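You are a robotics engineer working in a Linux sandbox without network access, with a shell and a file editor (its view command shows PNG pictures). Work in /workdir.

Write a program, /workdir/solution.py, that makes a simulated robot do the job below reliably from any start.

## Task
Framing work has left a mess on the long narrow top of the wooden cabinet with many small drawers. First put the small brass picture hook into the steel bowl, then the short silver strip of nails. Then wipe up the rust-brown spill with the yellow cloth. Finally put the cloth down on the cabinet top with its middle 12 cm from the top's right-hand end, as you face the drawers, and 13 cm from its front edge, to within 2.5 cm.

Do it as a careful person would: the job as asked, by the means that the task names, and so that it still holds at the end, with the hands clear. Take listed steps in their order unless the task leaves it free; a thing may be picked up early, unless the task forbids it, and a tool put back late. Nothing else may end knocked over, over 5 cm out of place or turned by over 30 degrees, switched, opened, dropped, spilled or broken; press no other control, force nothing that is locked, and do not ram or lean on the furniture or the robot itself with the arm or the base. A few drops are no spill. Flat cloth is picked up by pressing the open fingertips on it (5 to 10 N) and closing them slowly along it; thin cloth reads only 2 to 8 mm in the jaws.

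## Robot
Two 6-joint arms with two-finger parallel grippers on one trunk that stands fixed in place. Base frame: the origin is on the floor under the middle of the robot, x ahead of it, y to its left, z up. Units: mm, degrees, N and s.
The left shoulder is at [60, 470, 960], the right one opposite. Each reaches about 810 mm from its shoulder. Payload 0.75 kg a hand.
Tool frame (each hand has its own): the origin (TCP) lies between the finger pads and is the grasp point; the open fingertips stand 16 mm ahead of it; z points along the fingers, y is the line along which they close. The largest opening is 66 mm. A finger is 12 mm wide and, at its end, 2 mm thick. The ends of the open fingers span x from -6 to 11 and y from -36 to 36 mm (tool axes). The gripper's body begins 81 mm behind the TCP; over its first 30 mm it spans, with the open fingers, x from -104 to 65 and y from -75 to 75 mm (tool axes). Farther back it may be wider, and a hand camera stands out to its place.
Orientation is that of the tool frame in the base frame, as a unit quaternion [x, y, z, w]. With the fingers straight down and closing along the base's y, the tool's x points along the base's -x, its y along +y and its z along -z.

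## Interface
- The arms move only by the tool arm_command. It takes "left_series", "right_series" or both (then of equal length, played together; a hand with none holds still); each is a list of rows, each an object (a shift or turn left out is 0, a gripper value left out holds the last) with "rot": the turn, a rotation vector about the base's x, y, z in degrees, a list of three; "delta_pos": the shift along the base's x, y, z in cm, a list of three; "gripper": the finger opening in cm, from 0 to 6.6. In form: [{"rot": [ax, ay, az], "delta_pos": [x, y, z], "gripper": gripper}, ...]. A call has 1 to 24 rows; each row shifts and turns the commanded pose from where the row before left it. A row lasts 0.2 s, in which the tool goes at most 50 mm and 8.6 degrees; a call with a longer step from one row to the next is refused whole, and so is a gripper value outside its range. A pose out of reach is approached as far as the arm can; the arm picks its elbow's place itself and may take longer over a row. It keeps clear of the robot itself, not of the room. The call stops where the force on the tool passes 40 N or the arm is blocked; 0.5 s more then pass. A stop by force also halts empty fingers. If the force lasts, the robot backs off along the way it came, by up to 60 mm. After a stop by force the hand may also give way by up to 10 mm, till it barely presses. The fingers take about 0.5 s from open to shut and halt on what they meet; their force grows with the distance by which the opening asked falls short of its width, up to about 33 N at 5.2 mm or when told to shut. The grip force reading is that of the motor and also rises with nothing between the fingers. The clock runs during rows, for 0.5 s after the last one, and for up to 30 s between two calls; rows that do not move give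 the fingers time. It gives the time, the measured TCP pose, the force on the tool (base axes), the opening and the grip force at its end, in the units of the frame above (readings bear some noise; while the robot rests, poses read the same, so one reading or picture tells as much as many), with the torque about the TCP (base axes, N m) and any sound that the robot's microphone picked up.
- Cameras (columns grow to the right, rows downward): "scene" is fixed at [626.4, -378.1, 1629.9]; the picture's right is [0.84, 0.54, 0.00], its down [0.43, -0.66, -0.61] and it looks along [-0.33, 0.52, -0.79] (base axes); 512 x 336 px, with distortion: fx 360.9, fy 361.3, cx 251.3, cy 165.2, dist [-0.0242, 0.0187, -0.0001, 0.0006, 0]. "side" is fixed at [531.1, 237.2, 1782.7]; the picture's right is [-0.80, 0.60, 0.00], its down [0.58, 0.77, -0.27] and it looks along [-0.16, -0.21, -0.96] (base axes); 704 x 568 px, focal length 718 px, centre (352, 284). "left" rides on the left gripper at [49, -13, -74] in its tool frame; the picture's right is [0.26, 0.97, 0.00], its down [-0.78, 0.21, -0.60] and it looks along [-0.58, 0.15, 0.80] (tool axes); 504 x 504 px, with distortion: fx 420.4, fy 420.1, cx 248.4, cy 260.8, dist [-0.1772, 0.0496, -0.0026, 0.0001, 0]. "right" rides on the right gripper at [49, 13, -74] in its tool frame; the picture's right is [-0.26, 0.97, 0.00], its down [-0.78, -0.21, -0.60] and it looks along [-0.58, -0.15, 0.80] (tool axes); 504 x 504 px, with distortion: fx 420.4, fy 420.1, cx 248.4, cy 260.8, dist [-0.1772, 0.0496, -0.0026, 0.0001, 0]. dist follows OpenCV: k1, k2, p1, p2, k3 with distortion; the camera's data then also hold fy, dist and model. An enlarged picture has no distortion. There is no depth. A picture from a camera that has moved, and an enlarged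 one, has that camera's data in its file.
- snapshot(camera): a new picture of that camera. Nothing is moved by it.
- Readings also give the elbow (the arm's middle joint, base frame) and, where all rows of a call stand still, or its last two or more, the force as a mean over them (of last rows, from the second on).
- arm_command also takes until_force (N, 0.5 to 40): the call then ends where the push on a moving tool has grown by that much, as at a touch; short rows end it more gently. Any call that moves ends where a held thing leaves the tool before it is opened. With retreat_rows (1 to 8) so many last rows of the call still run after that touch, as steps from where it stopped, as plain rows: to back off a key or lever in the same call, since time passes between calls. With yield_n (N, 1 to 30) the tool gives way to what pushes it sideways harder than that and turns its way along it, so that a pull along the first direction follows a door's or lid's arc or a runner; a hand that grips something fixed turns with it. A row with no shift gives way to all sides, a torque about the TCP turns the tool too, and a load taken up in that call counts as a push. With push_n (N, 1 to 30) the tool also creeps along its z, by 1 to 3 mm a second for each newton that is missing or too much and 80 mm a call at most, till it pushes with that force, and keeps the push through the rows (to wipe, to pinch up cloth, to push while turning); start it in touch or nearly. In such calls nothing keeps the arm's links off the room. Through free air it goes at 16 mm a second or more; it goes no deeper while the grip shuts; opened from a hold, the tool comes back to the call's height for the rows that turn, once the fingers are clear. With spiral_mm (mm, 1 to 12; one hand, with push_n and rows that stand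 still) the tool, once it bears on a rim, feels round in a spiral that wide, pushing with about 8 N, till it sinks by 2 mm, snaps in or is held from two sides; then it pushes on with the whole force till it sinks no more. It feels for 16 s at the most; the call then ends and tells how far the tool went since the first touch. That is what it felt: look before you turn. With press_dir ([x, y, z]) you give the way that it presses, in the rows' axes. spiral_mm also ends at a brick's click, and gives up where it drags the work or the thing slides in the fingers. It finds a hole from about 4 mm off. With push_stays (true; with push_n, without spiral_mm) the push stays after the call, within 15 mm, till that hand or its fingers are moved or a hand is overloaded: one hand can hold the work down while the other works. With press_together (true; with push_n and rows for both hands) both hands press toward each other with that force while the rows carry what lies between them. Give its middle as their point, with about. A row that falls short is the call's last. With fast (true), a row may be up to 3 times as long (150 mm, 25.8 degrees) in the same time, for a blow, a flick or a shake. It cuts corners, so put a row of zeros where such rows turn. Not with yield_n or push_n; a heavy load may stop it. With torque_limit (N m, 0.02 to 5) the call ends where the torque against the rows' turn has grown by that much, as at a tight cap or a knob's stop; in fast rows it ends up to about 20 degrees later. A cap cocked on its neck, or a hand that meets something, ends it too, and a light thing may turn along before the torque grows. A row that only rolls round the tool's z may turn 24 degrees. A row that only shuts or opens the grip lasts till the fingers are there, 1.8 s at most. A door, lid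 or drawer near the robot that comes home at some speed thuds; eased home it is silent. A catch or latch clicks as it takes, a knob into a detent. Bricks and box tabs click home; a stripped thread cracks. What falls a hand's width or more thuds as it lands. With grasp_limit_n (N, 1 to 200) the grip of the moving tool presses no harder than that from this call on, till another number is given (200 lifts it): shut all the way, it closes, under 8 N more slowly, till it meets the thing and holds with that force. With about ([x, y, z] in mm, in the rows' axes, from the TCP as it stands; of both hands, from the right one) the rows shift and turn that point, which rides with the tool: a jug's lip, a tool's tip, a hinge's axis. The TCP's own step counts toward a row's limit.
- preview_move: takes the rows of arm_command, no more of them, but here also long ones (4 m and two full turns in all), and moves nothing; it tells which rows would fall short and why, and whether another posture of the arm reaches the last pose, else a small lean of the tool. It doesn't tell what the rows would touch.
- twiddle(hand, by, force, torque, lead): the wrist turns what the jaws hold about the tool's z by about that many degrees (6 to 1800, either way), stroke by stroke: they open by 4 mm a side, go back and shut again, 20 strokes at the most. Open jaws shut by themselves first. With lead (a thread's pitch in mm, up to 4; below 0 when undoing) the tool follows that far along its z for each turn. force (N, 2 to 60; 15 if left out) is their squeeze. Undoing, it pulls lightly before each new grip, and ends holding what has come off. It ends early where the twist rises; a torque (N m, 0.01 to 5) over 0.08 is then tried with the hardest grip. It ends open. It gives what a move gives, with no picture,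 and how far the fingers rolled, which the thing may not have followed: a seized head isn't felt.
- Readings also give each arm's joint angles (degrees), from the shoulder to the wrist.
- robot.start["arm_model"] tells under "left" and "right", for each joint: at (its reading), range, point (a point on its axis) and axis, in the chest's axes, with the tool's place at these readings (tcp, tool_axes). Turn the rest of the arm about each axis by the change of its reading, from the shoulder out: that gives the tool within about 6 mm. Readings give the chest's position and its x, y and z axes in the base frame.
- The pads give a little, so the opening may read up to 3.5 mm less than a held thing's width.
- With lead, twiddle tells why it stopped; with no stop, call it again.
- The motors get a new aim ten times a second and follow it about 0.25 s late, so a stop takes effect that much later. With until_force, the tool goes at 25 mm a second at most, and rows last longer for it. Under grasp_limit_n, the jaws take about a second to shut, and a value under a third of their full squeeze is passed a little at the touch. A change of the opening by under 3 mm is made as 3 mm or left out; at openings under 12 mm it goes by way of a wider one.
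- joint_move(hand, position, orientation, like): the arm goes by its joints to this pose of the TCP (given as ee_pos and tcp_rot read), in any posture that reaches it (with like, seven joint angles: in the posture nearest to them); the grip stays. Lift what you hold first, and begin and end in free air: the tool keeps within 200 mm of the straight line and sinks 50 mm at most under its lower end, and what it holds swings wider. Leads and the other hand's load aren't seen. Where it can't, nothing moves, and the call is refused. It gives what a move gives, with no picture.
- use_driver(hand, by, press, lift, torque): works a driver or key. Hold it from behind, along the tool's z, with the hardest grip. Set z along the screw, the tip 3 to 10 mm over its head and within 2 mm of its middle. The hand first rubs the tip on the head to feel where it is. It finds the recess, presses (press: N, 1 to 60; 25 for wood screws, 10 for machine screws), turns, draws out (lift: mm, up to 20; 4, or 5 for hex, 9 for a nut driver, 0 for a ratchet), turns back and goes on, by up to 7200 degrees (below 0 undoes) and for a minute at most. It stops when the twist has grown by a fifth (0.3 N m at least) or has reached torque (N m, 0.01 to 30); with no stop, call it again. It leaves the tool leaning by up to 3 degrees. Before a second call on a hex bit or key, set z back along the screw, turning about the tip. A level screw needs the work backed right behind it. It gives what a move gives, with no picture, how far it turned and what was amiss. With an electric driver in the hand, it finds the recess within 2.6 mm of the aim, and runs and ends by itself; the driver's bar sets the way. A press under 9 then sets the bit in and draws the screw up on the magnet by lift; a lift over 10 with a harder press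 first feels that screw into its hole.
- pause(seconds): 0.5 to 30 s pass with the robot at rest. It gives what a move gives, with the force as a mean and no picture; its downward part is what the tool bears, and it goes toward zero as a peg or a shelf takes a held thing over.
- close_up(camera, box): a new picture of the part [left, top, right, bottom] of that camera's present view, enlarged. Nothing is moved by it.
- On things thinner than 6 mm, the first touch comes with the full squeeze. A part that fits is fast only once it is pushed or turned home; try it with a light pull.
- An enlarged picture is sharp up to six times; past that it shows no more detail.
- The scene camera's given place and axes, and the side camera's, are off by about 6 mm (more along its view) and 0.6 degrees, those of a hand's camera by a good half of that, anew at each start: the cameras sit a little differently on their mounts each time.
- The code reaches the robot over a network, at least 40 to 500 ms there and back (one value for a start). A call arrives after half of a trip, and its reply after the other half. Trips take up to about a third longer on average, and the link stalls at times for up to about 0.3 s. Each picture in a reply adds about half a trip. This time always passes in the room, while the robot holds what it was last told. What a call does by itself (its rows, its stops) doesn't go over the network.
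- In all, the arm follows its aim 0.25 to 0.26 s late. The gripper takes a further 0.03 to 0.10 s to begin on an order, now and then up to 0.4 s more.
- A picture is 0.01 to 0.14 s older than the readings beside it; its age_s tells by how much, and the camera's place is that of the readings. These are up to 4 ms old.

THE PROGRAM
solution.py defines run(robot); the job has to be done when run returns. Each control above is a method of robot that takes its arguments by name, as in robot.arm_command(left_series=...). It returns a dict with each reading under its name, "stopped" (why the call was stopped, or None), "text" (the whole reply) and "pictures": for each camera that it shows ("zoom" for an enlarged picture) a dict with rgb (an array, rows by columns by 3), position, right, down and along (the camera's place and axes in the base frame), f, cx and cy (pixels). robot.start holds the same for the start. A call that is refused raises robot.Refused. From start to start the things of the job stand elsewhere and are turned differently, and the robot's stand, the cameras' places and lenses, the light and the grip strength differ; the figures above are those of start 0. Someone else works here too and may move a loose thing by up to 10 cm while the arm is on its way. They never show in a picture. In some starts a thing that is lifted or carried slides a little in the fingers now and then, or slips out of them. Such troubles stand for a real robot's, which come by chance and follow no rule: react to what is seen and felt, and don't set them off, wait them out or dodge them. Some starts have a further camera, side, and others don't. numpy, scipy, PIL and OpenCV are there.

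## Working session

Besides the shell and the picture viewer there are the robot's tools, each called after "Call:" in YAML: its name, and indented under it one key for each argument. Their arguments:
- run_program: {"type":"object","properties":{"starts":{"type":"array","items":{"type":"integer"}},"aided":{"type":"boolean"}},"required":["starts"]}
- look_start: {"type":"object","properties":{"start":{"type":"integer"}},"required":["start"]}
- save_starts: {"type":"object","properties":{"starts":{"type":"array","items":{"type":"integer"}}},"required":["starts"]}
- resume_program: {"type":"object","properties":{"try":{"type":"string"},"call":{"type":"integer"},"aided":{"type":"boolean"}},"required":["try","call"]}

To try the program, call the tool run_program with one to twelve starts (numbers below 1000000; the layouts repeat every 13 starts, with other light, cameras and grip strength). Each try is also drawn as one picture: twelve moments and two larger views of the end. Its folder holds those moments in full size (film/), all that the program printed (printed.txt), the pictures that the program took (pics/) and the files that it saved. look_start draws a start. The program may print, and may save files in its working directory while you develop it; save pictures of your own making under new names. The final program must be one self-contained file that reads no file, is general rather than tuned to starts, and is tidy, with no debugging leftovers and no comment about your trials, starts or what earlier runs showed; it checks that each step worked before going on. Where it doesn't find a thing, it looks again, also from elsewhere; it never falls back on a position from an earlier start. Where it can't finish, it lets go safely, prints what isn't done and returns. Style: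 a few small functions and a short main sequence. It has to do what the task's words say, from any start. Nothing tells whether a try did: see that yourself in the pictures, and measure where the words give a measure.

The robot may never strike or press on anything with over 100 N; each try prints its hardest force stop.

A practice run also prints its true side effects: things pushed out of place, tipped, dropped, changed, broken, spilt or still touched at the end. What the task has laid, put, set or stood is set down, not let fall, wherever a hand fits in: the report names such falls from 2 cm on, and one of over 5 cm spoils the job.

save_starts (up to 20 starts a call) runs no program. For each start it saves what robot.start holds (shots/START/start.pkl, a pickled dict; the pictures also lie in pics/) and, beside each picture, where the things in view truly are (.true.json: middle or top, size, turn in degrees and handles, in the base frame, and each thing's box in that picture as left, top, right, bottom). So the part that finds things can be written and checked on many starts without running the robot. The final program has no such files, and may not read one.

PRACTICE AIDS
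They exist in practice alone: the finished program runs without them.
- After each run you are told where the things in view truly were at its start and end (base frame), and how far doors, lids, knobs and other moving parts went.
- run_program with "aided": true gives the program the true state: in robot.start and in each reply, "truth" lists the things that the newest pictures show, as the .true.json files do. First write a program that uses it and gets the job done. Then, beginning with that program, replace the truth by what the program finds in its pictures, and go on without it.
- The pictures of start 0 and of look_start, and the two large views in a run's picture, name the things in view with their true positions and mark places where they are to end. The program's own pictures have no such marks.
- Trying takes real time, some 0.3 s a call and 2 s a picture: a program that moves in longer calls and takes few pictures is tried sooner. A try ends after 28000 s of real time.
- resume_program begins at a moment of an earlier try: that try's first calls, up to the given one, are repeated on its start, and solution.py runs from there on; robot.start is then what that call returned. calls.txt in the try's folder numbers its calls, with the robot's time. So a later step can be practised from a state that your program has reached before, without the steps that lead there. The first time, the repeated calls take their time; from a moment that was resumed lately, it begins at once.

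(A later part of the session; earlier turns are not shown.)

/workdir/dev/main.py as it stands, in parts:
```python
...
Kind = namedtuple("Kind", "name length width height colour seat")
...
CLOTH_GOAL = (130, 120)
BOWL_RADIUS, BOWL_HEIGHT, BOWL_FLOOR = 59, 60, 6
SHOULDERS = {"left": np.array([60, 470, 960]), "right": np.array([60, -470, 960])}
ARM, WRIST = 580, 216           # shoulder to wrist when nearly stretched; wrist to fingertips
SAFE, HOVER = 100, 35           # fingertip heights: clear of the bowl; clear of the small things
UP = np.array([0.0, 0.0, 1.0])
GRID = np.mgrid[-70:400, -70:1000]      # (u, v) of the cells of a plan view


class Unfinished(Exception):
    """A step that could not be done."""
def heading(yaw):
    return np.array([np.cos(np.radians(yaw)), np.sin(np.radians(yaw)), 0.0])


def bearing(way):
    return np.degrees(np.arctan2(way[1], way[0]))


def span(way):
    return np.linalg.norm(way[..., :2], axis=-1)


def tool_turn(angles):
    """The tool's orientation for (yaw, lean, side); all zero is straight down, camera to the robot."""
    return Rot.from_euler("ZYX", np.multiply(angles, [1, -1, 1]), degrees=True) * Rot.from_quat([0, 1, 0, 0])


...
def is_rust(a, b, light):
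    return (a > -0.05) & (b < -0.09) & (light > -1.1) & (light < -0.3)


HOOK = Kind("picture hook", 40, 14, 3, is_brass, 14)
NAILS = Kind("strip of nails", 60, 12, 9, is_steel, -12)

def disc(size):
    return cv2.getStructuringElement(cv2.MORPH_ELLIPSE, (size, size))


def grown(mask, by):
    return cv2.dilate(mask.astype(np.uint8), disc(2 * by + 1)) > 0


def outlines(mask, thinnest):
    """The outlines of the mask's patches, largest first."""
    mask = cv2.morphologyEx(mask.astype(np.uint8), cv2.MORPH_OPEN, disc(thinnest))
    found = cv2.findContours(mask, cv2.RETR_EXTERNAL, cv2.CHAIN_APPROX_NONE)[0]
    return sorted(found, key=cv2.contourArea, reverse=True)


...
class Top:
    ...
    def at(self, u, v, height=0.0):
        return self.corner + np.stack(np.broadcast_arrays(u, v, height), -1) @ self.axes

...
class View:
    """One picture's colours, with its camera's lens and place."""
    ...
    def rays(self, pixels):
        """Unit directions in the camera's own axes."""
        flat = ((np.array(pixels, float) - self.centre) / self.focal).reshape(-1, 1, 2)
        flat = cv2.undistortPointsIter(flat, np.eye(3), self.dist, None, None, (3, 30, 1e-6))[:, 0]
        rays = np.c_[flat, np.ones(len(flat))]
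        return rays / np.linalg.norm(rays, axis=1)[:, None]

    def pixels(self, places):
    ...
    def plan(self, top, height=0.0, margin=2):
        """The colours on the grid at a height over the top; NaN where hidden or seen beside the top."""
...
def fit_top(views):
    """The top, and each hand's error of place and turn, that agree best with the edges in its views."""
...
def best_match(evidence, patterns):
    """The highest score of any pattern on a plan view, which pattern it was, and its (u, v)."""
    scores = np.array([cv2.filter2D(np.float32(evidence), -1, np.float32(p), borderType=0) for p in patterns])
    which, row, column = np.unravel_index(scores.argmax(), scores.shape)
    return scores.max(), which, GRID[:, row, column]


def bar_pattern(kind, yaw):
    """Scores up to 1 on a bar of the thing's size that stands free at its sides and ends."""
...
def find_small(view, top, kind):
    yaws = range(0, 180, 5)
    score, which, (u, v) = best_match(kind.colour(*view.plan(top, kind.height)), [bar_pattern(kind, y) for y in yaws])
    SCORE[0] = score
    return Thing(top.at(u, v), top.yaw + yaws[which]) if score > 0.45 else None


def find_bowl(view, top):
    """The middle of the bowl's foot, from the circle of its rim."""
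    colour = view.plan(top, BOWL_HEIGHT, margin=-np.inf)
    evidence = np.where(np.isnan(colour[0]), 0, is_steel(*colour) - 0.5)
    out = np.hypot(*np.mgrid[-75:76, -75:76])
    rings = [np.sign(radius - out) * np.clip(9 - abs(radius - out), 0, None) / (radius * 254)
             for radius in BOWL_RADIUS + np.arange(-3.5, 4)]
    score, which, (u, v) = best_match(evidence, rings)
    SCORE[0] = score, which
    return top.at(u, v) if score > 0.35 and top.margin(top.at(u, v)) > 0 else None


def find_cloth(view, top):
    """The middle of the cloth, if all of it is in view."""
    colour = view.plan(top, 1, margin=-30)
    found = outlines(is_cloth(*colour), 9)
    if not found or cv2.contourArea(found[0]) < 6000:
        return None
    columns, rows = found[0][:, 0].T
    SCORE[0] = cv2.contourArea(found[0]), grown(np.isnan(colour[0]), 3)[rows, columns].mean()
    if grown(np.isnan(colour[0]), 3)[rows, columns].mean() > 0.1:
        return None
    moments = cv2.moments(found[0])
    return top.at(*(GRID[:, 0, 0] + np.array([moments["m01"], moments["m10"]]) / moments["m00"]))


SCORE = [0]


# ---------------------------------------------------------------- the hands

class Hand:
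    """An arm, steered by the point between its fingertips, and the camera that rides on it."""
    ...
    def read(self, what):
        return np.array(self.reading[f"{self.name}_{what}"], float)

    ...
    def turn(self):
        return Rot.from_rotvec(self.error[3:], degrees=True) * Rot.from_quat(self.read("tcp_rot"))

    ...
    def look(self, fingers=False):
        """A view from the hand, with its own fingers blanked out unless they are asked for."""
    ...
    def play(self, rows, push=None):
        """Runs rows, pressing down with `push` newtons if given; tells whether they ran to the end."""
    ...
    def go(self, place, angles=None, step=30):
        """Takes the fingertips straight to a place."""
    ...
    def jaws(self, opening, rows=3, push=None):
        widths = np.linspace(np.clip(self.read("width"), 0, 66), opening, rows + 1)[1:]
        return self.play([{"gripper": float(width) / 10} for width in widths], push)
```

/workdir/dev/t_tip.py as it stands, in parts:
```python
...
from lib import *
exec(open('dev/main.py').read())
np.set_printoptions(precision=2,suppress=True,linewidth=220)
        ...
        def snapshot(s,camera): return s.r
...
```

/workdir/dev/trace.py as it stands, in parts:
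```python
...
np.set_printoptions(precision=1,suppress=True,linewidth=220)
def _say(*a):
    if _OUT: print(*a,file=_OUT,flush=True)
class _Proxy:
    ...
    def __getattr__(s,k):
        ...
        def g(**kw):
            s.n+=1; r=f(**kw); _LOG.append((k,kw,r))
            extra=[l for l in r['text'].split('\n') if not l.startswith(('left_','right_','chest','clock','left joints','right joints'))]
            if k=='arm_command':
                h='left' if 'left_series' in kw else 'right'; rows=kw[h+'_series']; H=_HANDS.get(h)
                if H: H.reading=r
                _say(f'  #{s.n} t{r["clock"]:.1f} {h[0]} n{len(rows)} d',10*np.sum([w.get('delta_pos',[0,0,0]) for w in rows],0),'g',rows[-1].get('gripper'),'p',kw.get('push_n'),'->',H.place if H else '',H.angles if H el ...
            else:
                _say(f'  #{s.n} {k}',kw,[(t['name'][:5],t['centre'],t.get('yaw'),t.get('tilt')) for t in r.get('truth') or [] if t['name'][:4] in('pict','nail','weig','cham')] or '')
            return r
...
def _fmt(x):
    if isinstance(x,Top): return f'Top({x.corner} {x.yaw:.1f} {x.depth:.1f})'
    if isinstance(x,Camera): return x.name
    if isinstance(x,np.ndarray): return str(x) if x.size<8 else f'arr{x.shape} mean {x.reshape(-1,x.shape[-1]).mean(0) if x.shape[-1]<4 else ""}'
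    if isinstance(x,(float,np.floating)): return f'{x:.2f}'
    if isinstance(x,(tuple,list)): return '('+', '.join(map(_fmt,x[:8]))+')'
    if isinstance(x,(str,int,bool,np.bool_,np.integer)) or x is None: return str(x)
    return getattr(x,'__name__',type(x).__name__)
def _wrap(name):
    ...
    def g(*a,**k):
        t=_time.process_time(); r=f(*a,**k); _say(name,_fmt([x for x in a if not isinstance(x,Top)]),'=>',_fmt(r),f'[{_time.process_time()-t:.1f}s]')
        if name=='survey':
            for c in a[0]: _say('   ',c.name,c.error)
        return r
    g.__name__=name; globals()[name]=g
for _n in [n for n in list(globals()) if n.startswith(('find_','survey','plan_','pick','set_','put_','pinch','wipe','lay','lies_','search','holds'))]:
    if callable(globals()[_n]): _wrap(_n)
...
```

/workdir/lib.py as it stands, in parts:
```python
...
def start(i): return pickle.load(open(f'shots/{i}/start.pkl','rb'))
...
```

View /workdir/v/a.png

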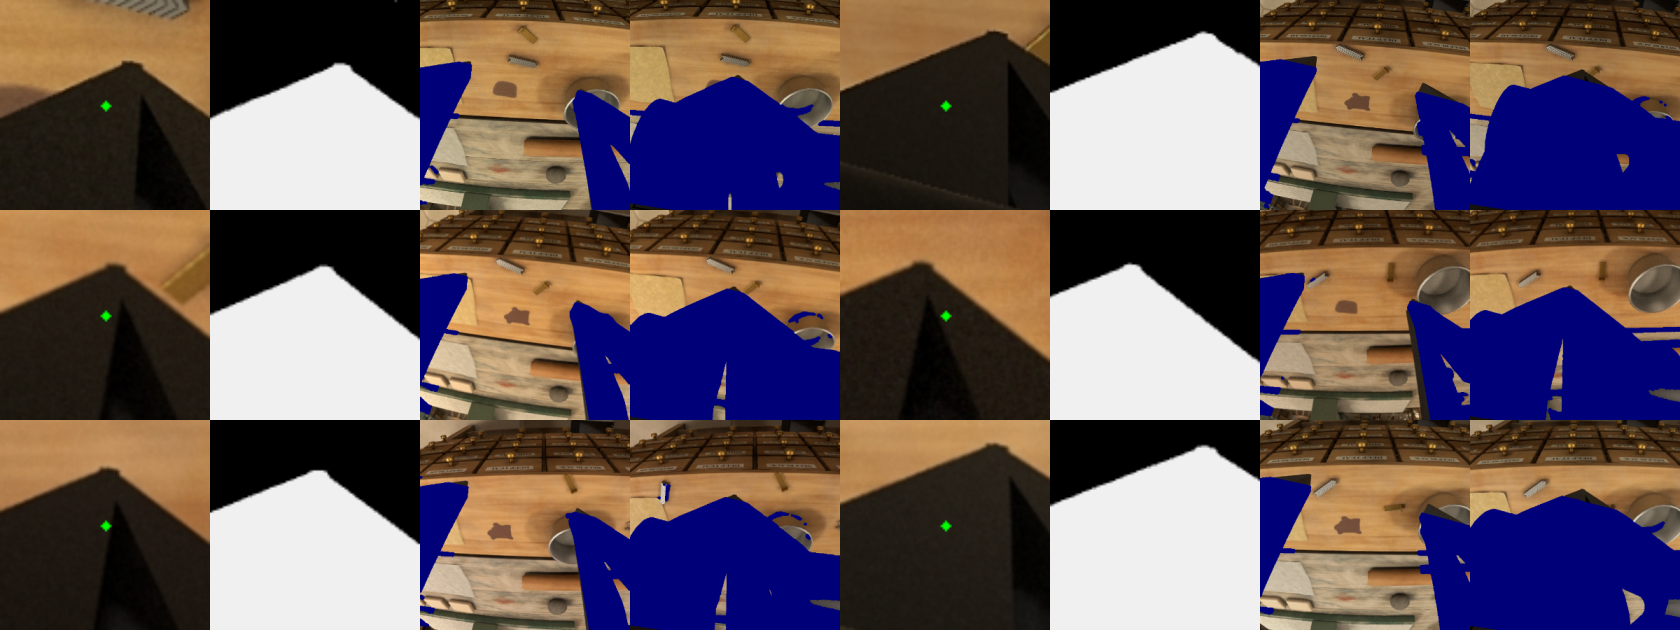

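```bash
cd /workdir && python3 - <<'EOF'
s=open('dev/main.py').read()
s=s.replace('''    SCORE[0] = score
''','').replace('''    SCORE[0] = score, which
''','').replace('''    SCORE[0] = cv2.contourArea(found[0]), grown(np.isnan(colour[0]), 3)[rows, columns].mean()
''','').replace('''SCORE = [0]


''','')
s=s.replace("BOWL_RADIUS, BOWL_HEIGHT, BOWL_FLOOR = 59, 60, 6","BOWL_RADIUS, BOWL_HEIGHT, BOWL_FLOOR = 60, 60, 6")
s=s.replace("BOWL_RADIUS + np.arange(-3.5, 4)","BOWL_RADIUS + np.arange(-3, 6)")
s=s.replace("GRID = np.mgrid[-70:400, -70:1000]      # (u, v) of the cells of a plan view\n",'''GRID = np.mgrid[-60:360, -30:900]       # (u, v) of the cells of a plan view
# Postures from which a hand looks over the top: the fingertips' place and (yaw, lean, side).
OUTLOOKS = {"left": np.array([[(320, 110, 1090), (-15, 8, 0)], [(330, 230, 1100), (-15, 8, 0)],
                              [(430, 250, 1070), (-45, -8, 0)], [(340, 110, 1000), (-50, 12, 0)]]),
            "right": np.array([[(320, -200, 1110), (15, 8, 0)], [(400, -150, 1070), (25, 0, 0)],
                               [(330, -300, 1000), (25, 8, 0)]])}
# Outer points of fingers, rail and camera, from the fingertips in the tool's axes.
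HAND_BODY = np.array([(x, side * y, z) for side in (-1, 1) for x, y, z in (
    (0, 24, -15), (10, 38, -40), (-10, 38, -40), (20, 38, -65), (-20, 38, -65),
    (25, 78, -85), (-25, 78, -85), (65, 35, -85), (65, 0, -85))])
''')
s=s.replace('HOOK = Kind("picture hook", 40, 14, 3, is_brass, 14)','HOOK = Kind("picture hook", 40, 14, 3, is_brass, 12)').replace('is_steel, -12)','is_steel, -10)')
s=s.replace('''# ---------------------------------------------------------------- the hands
''','''def find_spill(view, top, bowl):
    """The places that are covered by the spill; None if none is."""
    places = top.at(*GRID)
    sight = (bowl + BOWL_HEIGHT * UP - view.place) * BOWL_HEIGHT / (view.place[2] - top.z - BOWL_HEIGHT)
    hidden = np.min([span(places - bowl - share * sight) for share in (0, 0.5, 1)], 0) < 1.3 * BOWL_RADIUS
    rust = cv2.morphologyEx(np.uint8(is_rust(*view.plan(top, margin=8)) & ~hidden), cv2.MORPH_OPEN, disc(5))
    return places[rust > 0] if rust.any() else None


def lies_in_bowl(view, top, kind, bowl):
    """Whether the bowl's floor shows the thing: by its brass, or by its ribs where it is steel."""
    a, b, light = view.plan(top, BOWL_FLOOR + kind.height, margin=-np.inf)
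    ribs = cv2.blur(abs(light - cv2.blur(light, (5, 5))), (3, 3)) > 0.08
    evidence = (ribs if kind.colour is is_steel else True) & kind.colour(a, b, light)
    evidence &= span(top.at(*GRID) - bowl) < BOWL_RADIUS - 8
    return best_match(evidence, [bar_pattern(kind, yaw) for yaw in range(0, 180, 10)])[0] > 0.35


# ---------------------------------------------------------------- the hands
''')
s+='''
    def holds(self):
        return 0.6 < self.read("width") < 25

    def wrist(self, place, angles):
        """Where the wrist would be, from the shoulder, for the fingertips at a place."""
        fingers = Rot.from_rotvec(-self.error[3:], degrees=True).apply(tool_turn(angles).apply(UP))
        return place - self.error[:3] - WRIST * fingers - self.shoulder

    def rise(self, z):
        """Goes straight up; the soft arm may need several tries to leave what it pressed on."""
        for _ in range(3):
            if self.place[2] < z - 15:
                self.go(np.r_[self.place[:2], z])

    def travel(self, top, place, angles):
        """Goes to a place by a way that is clear of all on the top."""
        self.rise(top.z + SAFE)
        self.go(np.r_[place[:2], max(place[2], top.z + SAFE)], angles)
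        if place[2] < top.z + SAFE:
            self.go(place, angles)

    def touch(self, z, push):
        """Creeps down until the fingertips, or what they hold, bear on something at about that height."""
        for _ in range(6):
            before = self.place[2]
            if self.play([{"delta_pos": [0, 0, 0]}] * 8, push) and before - self.place[2] < 1 and before < z + 16:
                return True
        return False

    def sight_fingertips(self):
        """Finds the point of the shut fingers in the picture, since the camera sits a little off."""
        self.jaws(0)
        view, corner = self.look(fingers=True), np.array([7.0, 0.0, 0.0])
        column, row = np.int32(view.pixels(self.place + self.turn.apply(corner))) - 45
        found = outlines(view.colour[row:row + 90, column:column + 90, 2] < -0.95, 5)
        self.jaws(66)
        if found and 3 < found[0][:, 0, 1].min() < 80:
            outline = found[0][:, 0]
            point = outline[outline[:, 1] < outline[:, 1].min() + 4].mean(0) + (column, row)
            eye, ray = self.turn.inv().apply([view.place - self.place, view.rays(point)[0] @ view.axes])
            self.tip = self.tip + eye - ray * eye[2] / ray[2] - corner


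def survey(hands):
    """Looks over the top from each outlook, and corrects the hands' readings by what they saw."""
    views = []
    for hand in hands:
        hand.go(*OUTLOOKS[hand.name][0])
        hand.sight_fingertips()
        views.append([])
        for outlook in OUTLOOKS[hand.name][::-1]:
            hand.go(*outlook)
            views[-1].append(hand.look())
    top, errors = fit_top(views)
    for hand, error in zip(hands, errors):
        hand.error = error
    return top


def sightings(hand, top, find, *what, rounds=1):
    """Whatever `find` finds from one outlook after the other, and then in the fixed cameras."""
    for _ in range(rounds):
        for place, angles in OUTLOOKS[hand.name]:
            if np.linalg.norm(hand.place - place) > 25:
                hand.travel(top, place, angles)
            found = find(hand.look(), top, *what)
            if found is not None:
                yield found
        for name in {"scene", "side"} & set(hand.robot.start["pictures"]):
            found = find(View(hand.robot.snapshot(camera=name)["pictures"][name]), top, *what)
            if found is not None:
                yield found


def search(hand, top, name, find, *what):
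    for found in sightings(hand, top, find, *what):
        return found
    raise Unfinished(f"the {name} is nowhere to be seen")


# ---------------------------------------------------------------- into the bowl

def plan_grip(hand, thing, kind, bowl):
    """The hand's angles that best line up with the thing, within reach and clear of the bowl, and the opening."""
    outward = bearing(thing.place - hand.shoulder)
    options = np.array(list(product(outward + np.arange(-90, 91, 5), range(0, 41, 5), range(-12, 13, 4))))
    yaw, lean, side = options.T
    skew = abs((yaw - thing.yaw + 90) % 180 - 90)
    beyond = np.linalg.norm(hand.wrist(thing.place + SAFE * UP, options), axis=1) - ARM
    body = thing.place - bowl + np.einsum("nij,kj->nki", tool_turn(options).as_matrix(), HAND_BODY)
    inside = np.minimum(BOWL_RADIUS + 10 - span(body), BOWL_HEIGHT + 15 - body[..., 2]).max(1)
    costs = (skew / 15, lean / 20, side / kind.height, (yaw - outward) / 90, beyond.clip(0) / 4, inside.clip(0) / 3)
    best = np.square(costs).sum(0).argmin()
    return options[best], kind.width + 16 + 0.005 * skew[best] ** 2


def pick_up(hand, top, kind, thing, bowl):
    """Hovers over the thing, follows it if it has moved, sets the fingertips down beside it and grips."""
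    for attempt in range(4):
        angles, opening = plan_grip(hand, thing, kind, bowl)
        hand.travel(top, thing.place + HOVER * UP - 12 * heading(angles[0]), angles)
        hand.jaws(opening + 4 * attempt)
        guess, thing = thing, find_small(hand.look(), top, kind)
        if thing is None:
            return False
        if span(thing.place - guess.place) > 20 or abs(np.sin(np.radians(thing.yaw - guess.yaw))) > 0.3:
            continue
        hand.go(thing.place + HOVER / 2 * UP, angles)
        hand.go(thing.place, angles)
        if not hand.touch(top.z, 5):
            continue
        thing = find_small(hand.look(), top, kind) or thing
        along, across = [abs((thing.place - hand.place) @ heading(angles[0] + turn)) for turn in (0, 90)]
        if along < kind.length / 3 and across < (hand.read("width") - kind.width) / 2 + 1:
            hand.jaws(0, rows=6)
            hand.rise(top.z + HOVER)
            if hand.holds():
                return True
    return False


def set_in_bowl(hand, top, kind, bowl):
    """Carries the held thing over the bowl, sets it on its floor and draws out; gives the bowl's place."""
    lean = np.clip(hand.angles[1], 0, 12)
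    hand.travel(top, *plan_over_bowl(hand, bowl, lean))
    seen = find_bowl(hand.look(), top)
    bowl = search(hand, top, "bowl", find_bowl) if seen is None else seen
    above, angles = plan_over_bowl(hand, bowl, lean)
    seat = bowl + kind.seat * heading(angles[0] + 90) + 0.4 * angles[1] * heading(angles[0])
    if hand.holds():
        hand.travel(top, seat + (BOWL_HEIGHT + 10) * UP, angles)
    if hand.holds():
        hand.go(seat + (BOWL_FLOOR + 8) * UP, angles, step=15)
        if not hand.touch(top.z + BOWL_FLOOR, 4):
            raise Unfinished("the bowl's floor wasn't felt")
    hand.jaws(kind.width + 9)
    hand.travel(top, above, angles)
    return bowl


def plan_over_bowl(hand, bowl, lean):
    """A place and angles from which the hand sees the bowl and, with little lean, reaches into it."""
    yaw = bearing(bowl - hand.shoulder)
    while lean < 25 and np.linalg.norm(hand.wrist(bowl + SAFE * UP, (yaw, lean, 0))) > ARM + 10:
        lean += 1
    return bowl + (SAFE + 10) * UP - 25 * heading(yaw), np.array([yaw, lean, 0])


def put_in_bowl(hand, top, kind, bowl):
    for thing in sightings(hand, top, find_small, kind, rounds=3):
        if span(thing.place - bowl) < BOWL_RADIUS or pick_up(hand, top, kind, thing, bowl):
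            bowl = set_in_bowl(hand, top, kind, bowl)
            if lies_in_bowl(hand.look(), top, kind, bowl):
                hand.jaws(66)
                return bowl
        hand.rise(top.z + SAFE)
        hand.jaws(66)
    raise Unfinished(f"the {kind.name} couldn't be found or held")


# ---------------------------------------------------------------- the cloth

def pinch_cloth(hand, top, angles):
    """Pinches the cloth at its middle; gives the way from the fingertips to that middle."""
    for cloth in sightings(hand, top, find_cloth, rounds=2):
        hand.travel(top, cloth + HOVER * UP, angles)
        hand.go(cloth + 5 * UP, angles)
        if hand.touch(top.z + 8, 6) and hand.jaws(0, rows=14, push=6) and hand.holds():
            return (cloth - hand.place) * [1, 1, 0]
        let_go(hand, top)
    raise Unfinished("the cloth couldn't be found or pinched up")


def slide(hand, places, step=14):
    """Slides the pinched cloth through places, as far as the arm reaches, pressing it on the top."""
    rows, last = [], hand.place
    for place in places:
        place = np.r_[place[:2], last[2]]
        wrist = hand.wrist(place, hand.angles)
        place -= wrist * [1, 1, 0] * max(0, 1 - np.sqrt((ARM + 18) ** 2 - wrist[2] ** 2) / span(wrist))
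        count = int(span(place - last) / step) + 1
        rows += [{"delta_pos": list((place - last) / count / 10)}] * count
        last = place
    return hand.play(rows, push=5) and hand.holds()


def plan_strokes(hand, spill):
    """Strokes to and fro over the spill, from its far side to its near side."""
    axes = np.array([heading(bearing(spill.mean(0) - hand.shoulder) + turn) for turn in (0, 90)])
    (near, right), (far, left) = np.percentile(spill @ axes.T, (0, 100), axis=0)
    lines = np.linspace(far, near, int((far - near) / 25) + 2)
    return [(out, end) @ axes for k, out in enumerate(lines) for end in (right - 25, left + 25)[::(-1) ** k]]


def let_go(hand, top):
    """Opens the fingers on the top, which spreads a pinched cloth, and goes up."""
    hand.jaws(66, rows=8, push=4)
    hand.rise(top.z + SAFE)


def wipe_up(hand, watcher, top, bowl):
    """Wipes until the other hand's camera sees no more of the spill."""
    spill = search(watcher, top, "spill", find_spill, bowl)
    angles = np.array([bearing(spill.mean(0) - hand.shoulder), 40, 0])
    for _ in range(4):
        if not hand.holds():
            pinch_cloth(hand, top, angles)
        if not slide(hand, plan_strokes(hand, spill) + [top.at(*CLOTH_GOAL)]):
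            let_go(hand, top)
            continue
        spill = find_spill(watcher.look(), top, bowl)
        if spill is None:
            return
    raise Unfinished("some of the spill is left")


def lay_cloth(hand, top):
    """Slides the cloth to its place and lets go; then measures, and does it again if it lies off."""
    goal, angles, offset = top.at(*CLOTH_GOAL), hand.angles, np.zeros(3)
    for _ in range(4):
        if not hand.holds():
            offset = pinch_cloth(hand, top, angles)
        slide(hand, [goal - offset]) and slide(hand, [goal - offset])
        let_go(hand, top)
        if span(search(hand, top, "cloth", find_cloth) - goal) < 13:
            return
    raise Unfinished("the cloth lies off its place")


def run(robot):
    left, right = Hand(robot, "left"), Hand(robot, "right")
    top = survey([right, left])
    bowl = search(left, top, "bowl", find_bowl)
    for kind in (HOOK, NAILS):
        bowl = put_in_bowl(left, top, kind, bowl)
    wipe_up(right, left, top, bowl)
    lay_cloth(right, top)
    print("All done.")
'''
open('dev/main.py','w').write(s)
t=open('dev/trace.py').read()
t=t.replace("'lies_','search','holds'))]:","'lies_','search','best_match','slide'))]:")
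t=t.replace("for c in a[0]: _say('   ',c.name,c.error)","for c in a[0]: _say('   ',c.name,c.error,c.tip,c.wood*100)")
t=t.replace("t=_time.process_time(); r=f(*a,**k); _say(name,","t=_time.process_time(); r=f(*a,**k)\n        if name=='best_match': _S[0]=r[0]; return r\n        if name[:4] in('find','lies'): _say(f'{_S[0]:.2f}',end=' '); _S[0]=0\n        _say(name,")
t=t.replace("def _say(*a):\n    if _OUT: print(*a,file=_OUT,flush=True)","_S=[0]\ndef _say(*a,**k):\n    if _OUT: print(*a,file=_OUT,flush=True,**k)")
t=t.replace("    if isinstance(x,Camera): return x.name\n","    if isinstance(x,(Hand,Kind)): return x.name[:5]\n")
t=t.replace("'F',r[h+'_ft_force'],","'F',np.int32(r[h+'_ft_force']),").replace("extra or '')","str(extra)[:150] if extra else '')")
open('dev/trace.py','w').write(t)
EOF
cat > dev/build.sh <<'EOF'
cd /workdir && cat dev/main.py dev/trace.py > solution.py && python3 -c "import solution"
EOF
sh dev/build.sh
```

```text
(no output)
```

Call:
run_program:
  starts: [0,6]
  aided: true

```text
start 0: the program ran to its end; ended at 618 s after 330 calls; force stops 1, the hardest at 44 N; side effects: dipping tongs was pushed out of place; dipping tongs is still touched; dipping tongs leg is still touched; picture: runs/009_start0/film.png
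truly, at the start (base frame, mm): picture hook middle [386.0, 118.0, 865.0], turned -131.0 degrees; weighing bowl middle [523.0, 264.0, 888.0], turned -70.0 degrees; nail strip middle [441.0, 110.0, 863.0], turned 78.0 degrees; chamois cloth middle [493.0, -123.0, 859.0], its own corners [[415.0, -40.0, 864.0], [410.0, -196.0, 859.0], [567.0, -204.0, 860.0], [572.0, -46.0, 859.0]], 100% lying open; glaze library top top [490.0, 500.0, 858.0], turned -90.0 degrees; deep teal drawer middle [447.0, 105.0, 780.0], slid to 0.0 (shut 0.0, open 172.0); deep black drawer middle [447.0, 263.0, 780.0], slid to 0.0 (shut 0.0, open 172.0); deep cream drawer middle [447.0, -53.0, 780.0], slid to 0.0 (shut 0.0, open 172.0); deep grey drawer middle [447.0, -211.0, 780.0], slid to 0.0 (shut 0.0, open 172.0); deep red drawer middle [447.0, 421.0, 780.0], slid to 0.0 (shut 0.0, open 172.0); mid teal drawer middle [447.0, 105.0, 687.0], slid to 0.0 (shut 0.0, open 172.0)
truly, at the end (base frame, mm): picture hook middle [530.0, 287.0, 871.0], turned -9.0 degrees; weighing bowl middle [519.0, 307.0, 888.0], turned -63.0 degrees; nail strip middle [512.0, 276.0, 869.0], turned 171.0 degrees; chamois cloth middle [493.0, -123.0, 859.0], its own corners [[415.0, -40.0, 864.0], [410.0, -196.0, 859.0], [567.0, -204.0, 860.0], [572.0, -46.0, 859.0]], 100% lying open; dipping tongs leg middle [511.0, 298.0, 923.0], turned to -0.0 degrees (shut 0.0, open 40.0); dipping tongs middle [515.0, 300.0, 922.0], turned 160.0 degrees; deep black drawer middle [447.0, 263.0, 780.0], slid to 0.0 (shut 0.0, open 172.0); rolling pin middle [710.0, 300.0, 886.0], turned 92.0 degrees; deep red drawer middle [447.0, 421.0, 780.0], slid to 0.0 (shut 0.0, open 172.0); deep teal drawer middle [447.0, 105.0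, 780.0], slid to 0.0 (shut 0.0, open 172.0); mid teal drawer middle [447.0, 105.0, 687.0], slid to 0.0 (shut 0.0, open 172.0); deep grey drawer middle [447.0, -211.0, 780.0], slid to 0.0 (shut 0.0, open 172.0); deep cream drawer middle [447.0, -53.0, 780.0], slid to 0.0 (shut 0.0, open 172.0); soft clay lump middle [909.0, 250.0, 883.0]; soft teal drawer middle [447.0, 105.0, 594.0], slid to 0.0 (shut 0.0, open 172.0); soft clay lump middle [910.0, 451.0, 883.0]
truly, parts that move: deep teal drawer slides from 0 (shut) to 172 (open) mm: 0 at the start, 0 to 0 on the way, 0 at the end; deep black drawer slides from 0 (shut) to 172 (open) mm: 0 at the start, 0 to 0 on the way, 0 at the end; deep cream drawer slides from 0 (shut) to 172 (open) mm: 0 at the start, 0 to 0 on the way, 0 at the end; deep grey drawer slides from 0 (shut) to 172 (open) mm: 0 at the start, 0 to 0 on the way, 0 at the end; deep red drawer slides from 0 (shut) to 172 (open) mm: 0 at the start, 0 to 0 on the way, 0 at the end; mid teal drawer slides from 0 (shut) to 172 (open) mm: 0 at the start, 0 to 0 on the way, 0 at the end; mid grey drawer slides from 0 (shut) to 172 (open) mm: 0 at the start, 0 to 0 on the way, 0 at the end; mid cream drawer slides from 0 (shut) to 172 (open) mm: 0 at the start, 0 to 0 on the way, 0 at the end
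bot))
         ~~~~~^^^^^^^^^^^^^^^
  File "solution.py", line 573, in run
    bowl = put_in_bowl(left, top, kind, bowl)
  File "solution.py", line 616, in g
    t=_time.process_time(); r=f(*a,**k)
                              ~^^^^^^^^
  File "solution.py", line 490, in put_in_bowl
    bowl = set_in_bowl(hand, top, kind, bowl)
  File "solution.py", line 616, in g
    t=_time.process_time(); r=f(*a,**k)
                              ~^^^^^^^^
  File "solution.py", line 473, in set_in_bowl
    raise Unfinished("the bowl's floor wasn't felt")
<run_path>.Unfinished: the bowl's floor wasn't felt

start 6: the program ran to its end; ended at 415 s after 271 calls; force stops 0; side effects: weigh bowl was pushed out of place; picture: runs/009_start6/film.png
truly, at the start (base frame, mm): picture hook middle [427.0, 187.0, 865.0], turned 27.0 degrees; weighing bowl middle [559.0, 206.0, 888.0], turned 121.0 degrees; nail strip middle [452.0, -72.0, 863.0], turned -22.0 degrees; chamois cloth middle [543.0, -173.0, 859.0], its own corners [[465.0, -90.0, 864.0], [460.0, -246.0, 859.0], [617.0, -254.0, 860.0], [622.0, -96.0, 859.0]], 100% lying open; glaze library top top [540.0, 450.0, 858.0], turned -90.0 degrees; deep cream drawer middle [497.0, -103.0, 780.0], slid to 0.0 (shut 0.0, open 172.0); deep grey drawer middle [497.0, -261.0, 780.0], slid to 0.0 (shut 0.0, open 172.0); deep teal drawer middle [497.0, 55.0, 780.0], slid to 0.0 (shut 0.0, open 172.0); deep black drawer middle [497.0, 213.0, 780.0], slid to 0.0 (shut 0.0, open 172.0)
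truly, at the end (base frame, mm): picture hook middle [589.0, 164.0, 871.0], turned -64.0 degrees; weighing bowl middle [588.0, 180.0, 888.0], turned 63.0 degrees; nail strip middle [570.0, 157.0, 869.0], turned -55.0 degrees; chamois cloth middle [543.0, -173.0, 859.0], its own corners [[465.0, -90.0, 864.0], [460.0, -246.0, 859.0], [617.0, -253.0, 860.0], [622.0, -96.0, 859.0]], 100% lying open; glaze library top top [540.0, 450.0, 858.0], turned -90.0 degrees; deep black drawer middle [497.0, 213.0, 780.0], slid to 0.0 (shut 0.0, open 172.0); rolling pin middle [760.0, 250.0, 886.0], turned 92.0 degrees; deep teal drawer middle [497.0, 55.0, 780.0], slid to 0.0 (shut 0.0, open 172.0); deep red drawer middle [497.0, 371.0, 780.0], slid to 0.0 (shut 0.0, open 172.0); mid black drawer middle [497.0, 213.0, 687.0], slid to 0.0 (shut 0.0, open 172.0); dipping tongs leg middle [541.0, 471.0, 862.0], turned to 0.0 degrees (shut 0.0, open 40.0); dipping tongs middle [538.0, 474.0, 862.0], turned -90.0 degrees; mid teal drawer middle [497.0, 55.0, 687.0], slid to 0.0 (shut 0.0, open 172.0); mid red drawer middle [497.0, 371.0, 687.0], slid to 0.0 (shut 0.0, open 172.0); deep cream drawer middle [497.0, -103.0, 780.0], slid to 0.0 (shut 0.0, open 172.0); deep grey drawer middle [497.0, -261.0, 780.0], slid to 0.0 (shut 0.0, open 172.0)
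truly, parts that move: deep cream drawer slides from 0 (shut) to 172 (open) mm: 0 at the start, 0 to 0 on the way, 0 at the end; deep grey drawer slides from 0 (shut) to 172 (open) mm: 0 at the start, 0 to 0 on the way, 0 at the end; deep teal drawer slides from 0 (shut) to 172 (open) mm: 0 at the start, 0 to 0 on the way, 0 at the end; deep black drawer slides from 0 (shut) to 172 (open) mm: 0 at the start, 0 to 0 on the way, 0 at the end; mid grey drawer slides from 0 (shut) to 172 (open) mm: 0 at the start, 0 to 0 on the way, 0 at the end; mid cream drawer slides from 0 (shut) to 172 (open) mm: 0 at the start, 0 to 0 on the way, 0 at the end; mid teal drawer slides from 0 (shut) to 172 (open) mm: 0 at the start, 0 to 0 on the way, 0 at the end; mid black drawer slides from 0 (shut) to 172 (open) mm: 0 at the start, 0 to 0 on the way, 0 at the end
Traceback (most recent call last):
  File "solution.py", line 629, in run
    try: _main(_Proxy(robot))
         ~~~~~^^^^^^^^^^^^^^^
  File "solution.py", line 573, in run
    bowl = put_in_bowl(left, top, kind, bowl)
  File "solution.py", line 616, in g
    t=_time.process_time(); r=f(*a,**k)
                              ~^^^^^^^^
  File "solution.py", line 496, in put_in_bowl
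    raise Unfinished(f"the {kind.name} couldn't be found or held")
<run_path>.Unfinished: the strip of nails couldn't be found or held
```

```bash
cd /workdir && grep -v '^  #' runs/009_start0/out.txt | cut -c1-190 | head -48
```

```text
survey ((right, left)) => Top([ 363.9 -306.2  857.1] 0.5 254.6) [0.9s]
    right [ 3.5  0.3  0.  -0.5 -1.2  1.4] [-1.2  2.2 16. ] [ 34.7  54.7 492.5]
    left [-3.5 -0.2 -0.  -0.8 -0.2  1.8] [-1.3  0.4 16. ] [ 29.9  53.7 482.4]
0.40 find_bowl (View) => [520.4 266.1 857.1] [0.2s]
search (left, bowl, find_bowl) => [520.4 266.1 857.1] [0.3s]
0.86 find_small (View, pictu) => ([386.6 121.  857.1], 50.45) [0.8s]
plan_grip (left, ([386.6 121.  857.1], 50.45), pictu, [520.4 266.1 857.1]) => ([-126.9    0.     0. ], 30.04) [0.0s]
0.00 find_small (View, pictu) => None [0.8s]
pick_up (left, pictu, ([386.6 121.  857.1], 50.45), [520.4 266.1 857.1]) => False [0.9s]
0.67 find_small (View, pictu) => ([412.2  45.2 857.1], 60.45) [0.8s]
plan_grip (left, ([412.2  45.2 857.1], 60.45), pictu, [520.4 266.1 857.1]) => ([-110.3   10.     0. ], 30.42) [0.0s]
0.57 find_small (View, pictu) => ([411.2  40.2 857.1], 60.45) [0.8s]
0.54 find_small (View, pictu) => ([413.2  43.2 857.1], 55.45) [0.8s]
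pick_up (left, pictu, ([412.2  45.2 857.1], 60.45), [520.4 266.1 857.1]) => True [1.8s]
plan_over_bowl (left, [520.4 266.1 857.1], 9.63) => ([497.6 276.2 967.1], [-23.9   9.6   0. ]) [0.0s]
0.53 find_bowl (View) => [521.4 265.1 857.1] [0.2s]
plan_over_bowl (left, [521.4 265.1 857.1], 9.63) => ([498.6 275.2 967.1], [-23.9   9.6   0. ]) [0.0s]
set_in_bowl (left, pictu, [520.4 266.1 857.1]) => [521.4 265.1 857.1] [0.3s]
0.74 lies_in_bowl (View, pictu, [521.4 265.1 857.1]) => True [0.4s]
put_in_bowl (left, pictu, [520.4 266.1 857.1]) => [521.4 265.1 857.1] [5.2s]
0.83 find_small (View, strip) => ([441.6 113.5 857.1], 80.45) [0.8s]
plan_grip (left, ([441.6 113.5 857.1], 80.45), strip, [521.4 265.1 857.1]) => ([-98.1   0.    0. ], 28.01) [0.0s]
0.82 find_small (View, strip) => ([440.7 109.4 857.1], 80.45) [0.9s]
0.81 find_small (View, strip) => ([440.7 110.4 857.1], 80.45) [0.8s]
pick_up (left, strip, ([441.6 113.5 857.1], 80.45), [521.4 265.1 857.1]) => True [1.8s]
plan_over_bowl (left, [521.4 265.1 857.1], 0.00) => ([498.6 275.2 967.1], [-23.9   0.    0. ]) [0.0s]
0.55 find_bowl (View) => [521.4 267.1 857.1] [0.2s]
plan_over_bowl (left, [521.4 267.1 857.1], 0.00) => ([498.5 277.2 967.1], [-23.7   0.    0. ]) [0.0s]
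set_in_bowl (left, strip, [521.4 265.1 857.1]) => [521.4 267.1 857.1] [0.3s]
0.00 lies_in_bowl (View, strip, [521.4 267.1 857.1]) => False [0.4s]
0.69 find_small (View, strip) => ([468.2 420.7 857.1], 105.45) [1.0s]
plan_grip (left, ([468.2 420.7 857.1], 105.45), strip, [521.4 267.1 857.1]) => ([-71.9   0.    0. ], 28.04) [0.0s]
0.73 find_small (View, strip) => ([556.  196.4 857.1], 40.45) [1.1s]
plan_grip (left, ([556.  196.4 857.1], 40.45), strip, [521.4 267.1 857.1]) => ([61.1 40.  -8. ], 30.13) [0.0s]
0.02 find_small (View, strip) => None [0.9s]
pick_up (left, strip, ([468.2 420.7 857.1], 105.45), [521.4 267.1 857.1]) => False [2.2s]
0.63 find_small (View, strip) => ([598.6 247.7 857.1], 90.45) [0.8s]
plan_grip (left, ([598.6 247.7 857.1], 90.45), strip, [521.4 267.1 857.1]) => ([-22.4  10.    8. ], 50.53) [0.0s]
0.60 find_small (View, strip) => ([582.  323.6 857.1], 20.45) [0.9s]
plan_grip (left, ([582.  323.6 857.1], 20.45), strip, [521.4 267.1 857.1]) => ([39.3  0.  -4. ], 29.78) [0.0s]
0.66 find_small (View, strip) => ([506.9 340.  857.1], 70.45) [0.8s]
plan_grip (left, ([506.9 340.  857.1], 70.45), strip, [521.4 267.1 857.1]) => ([-106.2   20.     0. ], 28.06) [0.0s]
0.57 find_small (View, strip) => ([519.9 203.1 857.1], 170.45) [0.7s]
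plan_grip (left, ([519.9 203.1 857.1], 170.45), strip, [521.4 267.1 857.1]) => ([44.9 40.  12. ], 42.81) [0.0s]
0.01 find_small (View, strip) => None [0.8s]
pick_up (left, strip, ([598.6 247.7 857.1], 90.45), [521.4 267.1 857.1]) => False [3.5s]
0.10 find_small (View, strip) => None [0.9s]
0.54 find_small (View, strip) => ([550.1 307.3 857.1], 140.45) [0.9s]
```

```bash
cd /workdir && sed -n '25,95p' runs/009_start6/out.txt | sed -e "s/{'camera': '\(.*\)'}/\1/" | cut -c1-200
```

```text
    left [-2.1  2.6 -1.7 -4.7  3.3 -2.3] [-0.9 -1.6 16. ] [ 32.2  48.2 488.5]
  #23 snapshot left [('pictu', [427.0, 187.0, 865.0], 27.0, 0), ('weigh', [559.0, 206.0, 888.0], 121.0, 0), ('nail ', [452.0, -72.0, 863.0], -22.0, 0), ('chamo', [543.0, -173.0, 859.0], None, None)]
0.27 find_bowl (View) => None [0.2s]
  #24 t30.1 l n4 d [ 18.6 114.9   6.7] g None p None -> [ 330.7  222.3 1094.5] [-15.5   7.    0.1] F [ 10 -13  10] w 65.8  
  #25 snapshot left [('pictu', [427.0, 187.0, 865.0], 27.0, 0), ('weigh', [559.0, 206.0, 888.0], 121.0, 0), ('nail ', [452.0, -72.0, 863.0], -22.0, 0), ('chamo', [543.0, -173.0, 859.0], None, None)]
0.61 find_bowl (View) => [549.5 209.  856.9] [0.2s]
search (left, bowl, find_bowl) => [549.5 209.  856.9] [0.6s]
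  #26 t32.5 l n4 d [ -11.  -112.2   -4.6] g None p None -> [ 318.   117.2 1098.5] [-14.8   8.9  -0.1] F [ -9  17 -13] w 65.8  
  #27 snapshot left [('pictu', [427.0, 187.0, 865.0], 27.0, 0), ('weigh', [559.0, 206.0, 888.0], 121.0, 0), ('nail ', [452.0, -72.0, 863.0], -22.0, 0), ('chamo', [543.0, -173.0, 859.0], None, None)]
0.78 find_small (View, pictu) => ([422.7 182.2 856.9], 25.36) [0.8s]
plan_grip (left, ([422.7 182.2 856.9], 25.36), pictu, [549.5 209.  856.9]) => ([21.6  0.   0. ], 30.07) [0.0s]
  #28 t35.9 l n7 d [  94.9   59.4 -141.3] g None p None -> [410.4 176.9 963.1] [21.7  0.9 -0.5] F [ 2 -3  7] w 65.8  
  #29 t37.3 l n3 d [  1.4   0.9 -71.2] g None p None -> [410.1 177.4 889.5] [21.7 -0.2  0.2] F [ 2 -3  7] w 65.8  
  #30 t38.9 l n3 d [0 0 0] g 3.0071698600230468 p None -> [410.  177.9 887.6] [21.6 -0.4  0.1] F [ 2 -4  6] w 29.9  
  #31 snapshot left [('pictu', [427.0, 187.0, 865.0], 27.0, 0), ('weigh', [559.0, 206.0, 888.0], 121.0, 0), ('nail ', [452.0, -72.0, 863.0], -22.0, 0), ('chamo', [543.0, -173.0, 859.0], None, None)]
0.76 find_small (View, pictu) => ([424.6 188.3 856.9], 20.36) [0.8s]
  #32 t41.2 l n1 d [ 14.4  10.4 -13.2] g None p None -> [424.3 187.5 874.6] [21.6 -0.1 -0. ] F [ 3 -3  7] w 29.9  
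  #33 t42.2 l n1 d [  0.2   0.7 -17.7] g None p None -> [426.2 189.  858.1] [21.4  0.3  0.1] F [ 3 -3  7] w 29.9  
  #34 t44.6 l n8 d [0 0 0] g None p 5 -> [425.9 189.2 856.3] [21.4  0.2 -0. ] F [ 1 -2  7] w 29.4  
  #35 t47.0 l n8 d [0 0 0] g None p 5 -> [425.9 189.3 856.3] [21.4  0.2 -0. ] F [0 0 9] w 29.6  
  #36 snapshot left [('pictu', [427.0, 187.0, 865.0], 27.0, 0), ('weigh', [559.0, 206.0, 888.0], 121.0, 0), ('nail ', [452.0, -72.0, 863.0], -22.0, 0), ('chamo', [543.0, -173.0, 859.0], None, None)]
0.53 find_small (View, pictu) => ([425.6 189.3 856.9], 20.36) [0.8s]
  #37 t50.7 l n6 d [0 0 0] g 0.0 p None -> [426.5 188.  856.2] [21.9  0.3 -0.3] F [ 8 -8 12] w 13.0  
  #38 t51.9 l n2 d [ 0.   0.  35.7] g None p None -> [420.8 194.5 868.7] [21.7 -0.7  2.3] F [-1  1 -9] w 13.0  
  #39 t52.9 l n1 d [ 0.   0.  23.2] g None p None -> [421.7 194.1 890.4] [21.5 -0.6  2.3] F [ 0  0 -9] w 13.0  
pick_up (left, pictu, ([422.7 182.2 856.9], 25.36), [549.5 209.  856.9]) => True [1.7s]
plan_over_bowl (left, [549.5 209.  856.9], 0.00) => ([527.4 220.8 966.9], [-28.1   2.    0. ]) [0.0s]
  #40 t54.3 l n3 d [ 0.   0.  66.5] g None p None -> [424.3 191.6 954.7] [21.7 -0.6  2.4] F [-1  0 -9] w 13.0  
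  #41 t56.7 l n8 d [103.7  30.7  12.1] g None p None -> [526.3 218.  985.7] [-27.8   1.9  -2.3] F [-25  13 -10] w 13.0  
  #42 snapshot left [('pictu', [530.0, 215.0, 995.0], -29.0, 2), ('weigh', [559.0, 206.0, 888.0], 121.0, 0), ('nail ', [452.0, -72.0, 863.0], -22.0, 0), ('chamo', [543.0, -173.0, 859.0], None, None)]
0.56 find_bowl (View) => [552.5 207.  856.9] [0.2s]
plan_over_bowl (left, [552.5 207.  856.9], 0.00) => ([530.5 218.8 966.9], [-28.1   3.    0. ]) [0.0s]
  #43 t58.6 l n2 d [ 32.3  -1.4 -28.8] g None p None -> [556.7 220.8 956.5] [-28.7   2.6  -0.5] F [-26  14  -7] w 13.0  
  #44 t59.8 l n1 d [  2.3  -3.8 -29.6] g None p None -> [565.6 216.6 932.8] [-28.1   3.9   0. ] F [ 5 -2  7] w 13.0  
  #45 t61.6 l n5 d [ -6.2   0.3 -61.9] g None p None -> [557.6 216.5 870.2] [-28.    3.1   0.1] F [ 5 -2  6] w 13.0  
  #46 t64.0 l n8 d [0 0 0] g None p 4 -> [558.5 215.9 862.8] [-27.9   3.5   0. ] F [0 0 5] w 13.0  
  #47 t66.4 l n8 d [0 0 0] g None p 4 -> [558.7 215.8 862.8] [-27.9   3.6   0.1] F [0 0 6] w 13.0  
  #48 t67.8 l n3 d [0 0 0] g 2.3 p None -> [558.4 217.  863.3] [-28.    3.4   0.3] F [-11   7   2] w 22.6  
  #49 t69.4 l n4 d [ 0.   0.  93.6] g None p None -> [555.5 218.2 932.4] [-28.3   0.8   0.4] F [-10   6  -9] w 22.9  
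  #50 t70.5 l n1 d [ 0.   0.  24.5] g None p None -> [555.1 218.5 963.2] [-28.1   1.4   0.3] F [-16   9  -9] w 22.9  
  #51 t71.6 l n1 d [-25.    0.6   3.6] g None p None -> [532.8 219.6 962.8] [-28.    2.3   0. ] F [ 26 -15   6] w 22.9  
set_in_bowl (left, pictu, [549.5 209.  856.9]) => [552.5 207.  856.9] [0.3s]
  #52 snapshot left [('pictu', [560.0, 213.0, 871.0], -29.0, 0), ('weigh', [557.0, 203.0, 888.0], 121.0, 0), ('nail ', [452.0, -72.0, 863.0], -22.0, 0), ('chamo', [543.0, -173.0, 859.0], None, None)]
0.75 lies_in_bowl (View, pictu, [552.5 207.  856.9]) => True [0.5s]
  #53 t74.1 l n3 d [0 0 0] g 6.6 p None -> [531.4 218.4 962.3] [-28.    2.3  -0.1] F [ 22 -13   2] w 66.0  
put_in_bowl (left, pictu, [549.5 209.  856.9]) => [552.5 207.  856.9] [3.4s]
  #54 t76.7 l n9 d [-213.4 -108.2  127.4] g None p None -> [ 325.1  104.5 1095.6] [-15.6   8.7   1.7] F [ -1   3 -10] w 66.0  
  #55 snapshot left [('pictu', [560.0, 213.0, 871.0], -29.0, 0), ('weigh', [557.0, 203.0, 888.0], 121.0, 0), ('nail ', [452.0, -72.0, 863.0], -22.0, 0), ('chamo', [543.0, -173.0, 859.0], None, None)]
0.61 find_small (View, strip) => ([608.4 216.4 856.9], 20.36) [0.7s]
plan_over_bowl (left, [552.5 207.  856.9], 8.68) => ([530.5 218.8 966.9], [-28.1   8.7   0. ]) [0.0s]
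  #56 t80.5 l n9 d [ 206.1  115.3 -128.7] g None p None -> [521.2 219.5 981.2] [-27.5   9.3  -1.4] F [-18  10  -5] w 66.0  
  #57 snapshot left [('pictu', [560.0, 213.0, 871.0], -29.0, 0), ('weigh', [557.0, 203.0, 888.0], 121.0, 0), ('nail ', [452.0, -72.0, 863.0], -22.0, 0), ('chamo', [543.0, -173.0, 859.0], None, None)]
0.67 find_bowl (View) => [549.5 204.  856.9] [0.2s]
plan_over_bowl (left, [549.5 204.  856.9], 8.68) => ([527.6 216.  966.9], [-28.5   8.7   0. ]) [0.0s]
  #58 t83.1 l n3 d [0 0 0] g 2.1 p None -> [523.4 218.4 980.9] [-27.5   9.8  -1.7] F [-6  2  1] w 21.1  
  #59 t84.2 l n1 d [  4.2  -2.9 -13.9] g None p None -> [527.6 220.4 966.4] [-28.3   8.5   0. ] F [-19  11  -6] w 21.1  
set_in_bowl (left, strip, [552.5 207.  856.9]) => [549.5 204.  856.9] [0.3s]
  #60 snapshot left [('pictu', [560.0, 213.0, 871.0], -29.0, 0), ('weigh', [557.0, 203.0, 888.0], 121.0, 0), ('nail ', [452.0, -72.0, 863.0], -22.0, 0), ('chamo', [543.0, -173.0, 859.0], None, None)]
0.00 lies_in_bowl (View, strip, [549.5 204.  856.9]) => False [0.4s]
  #61 t87.0 l n3 d [0 0 0] g 6.6 p None -> [528.9 219.8 966.8] [-28.3   8.8   0.2] F [-15   9  -3] w 66.0  
  #62 t89.4 l n8 d [-199.3    9.7  133.2] g None p None -> [ 340.  224. 1092.] [-15.4   7.5   0.7] F [ 9 -9  3] w 66.0  
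  #63 snapshot left [('pictu', [560.0, 213.0, 871.0], -29.0, 0), ('weigh', [557.0, 203.0, 888.0], 121.0, 0), ('nail ', [452.0, -72.0, 863.0], -22.0, 0), ('chamo', [543.0, -173.0, 859.0], None, None)]
0.59 find_small (View, strip) => ([606.9 139.4 856.9], 10.36) [0.8s]
plan_grip (left, ([606.9 139.4 856.9], 10.36), strip, [549.5 204.  856.9]) => ([-26.2  25.   12. ], 34.66) [0.0s]
  #64 t93.7 l n11 d [ 251.1  -79.7 -136.8] g None p None -> [585.8 151.2 962.8] [-26.3  24.9  11.2] F [-21  15  -4] w 66.0  
  #65 t95.2 l n3 d [ 10.3  -6.8 -70.9] g None p None -> [602.  145.  909.4] [-26.2  27.   11.9] F [ 5 -4 11] w 66.0  
  #66 t96.8 l n3 d [0 0 0] g 3.4664372614710026 p None -> [599.9 145.1 896.6] [-25.8  26.1  12. ] F [-2  3  3] w 35.1  
  #67 snapshot left [('pictu', [574.0, 205.0, 871.0], -34.0, 0), ('weigh', [568.0, 196.0, 888.0], 116.0, 0), ('nail ', [452.0, -72.0, 863.0], -22.0, 0), ('chamo', [543.0, -173.0, 859.0], None, None)]
0.71 find_small (View, strip) => ([607.4 217.4 856.9], 25.36) [0.8s]
plan_grip (left, ([607.4 217.4 856.9], 25.36), strip, [549.5 204.  856.9]) => ([ 20.2  10.  -12. ], 28.13) [0.0s]
  #68 t99.6 l n3 d [ 0.   0.  60.3] g None p None -> [596.8 147.  930. ] [-26.3  23.6  12.8] F [-5  4 -8] w 35.1  
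```

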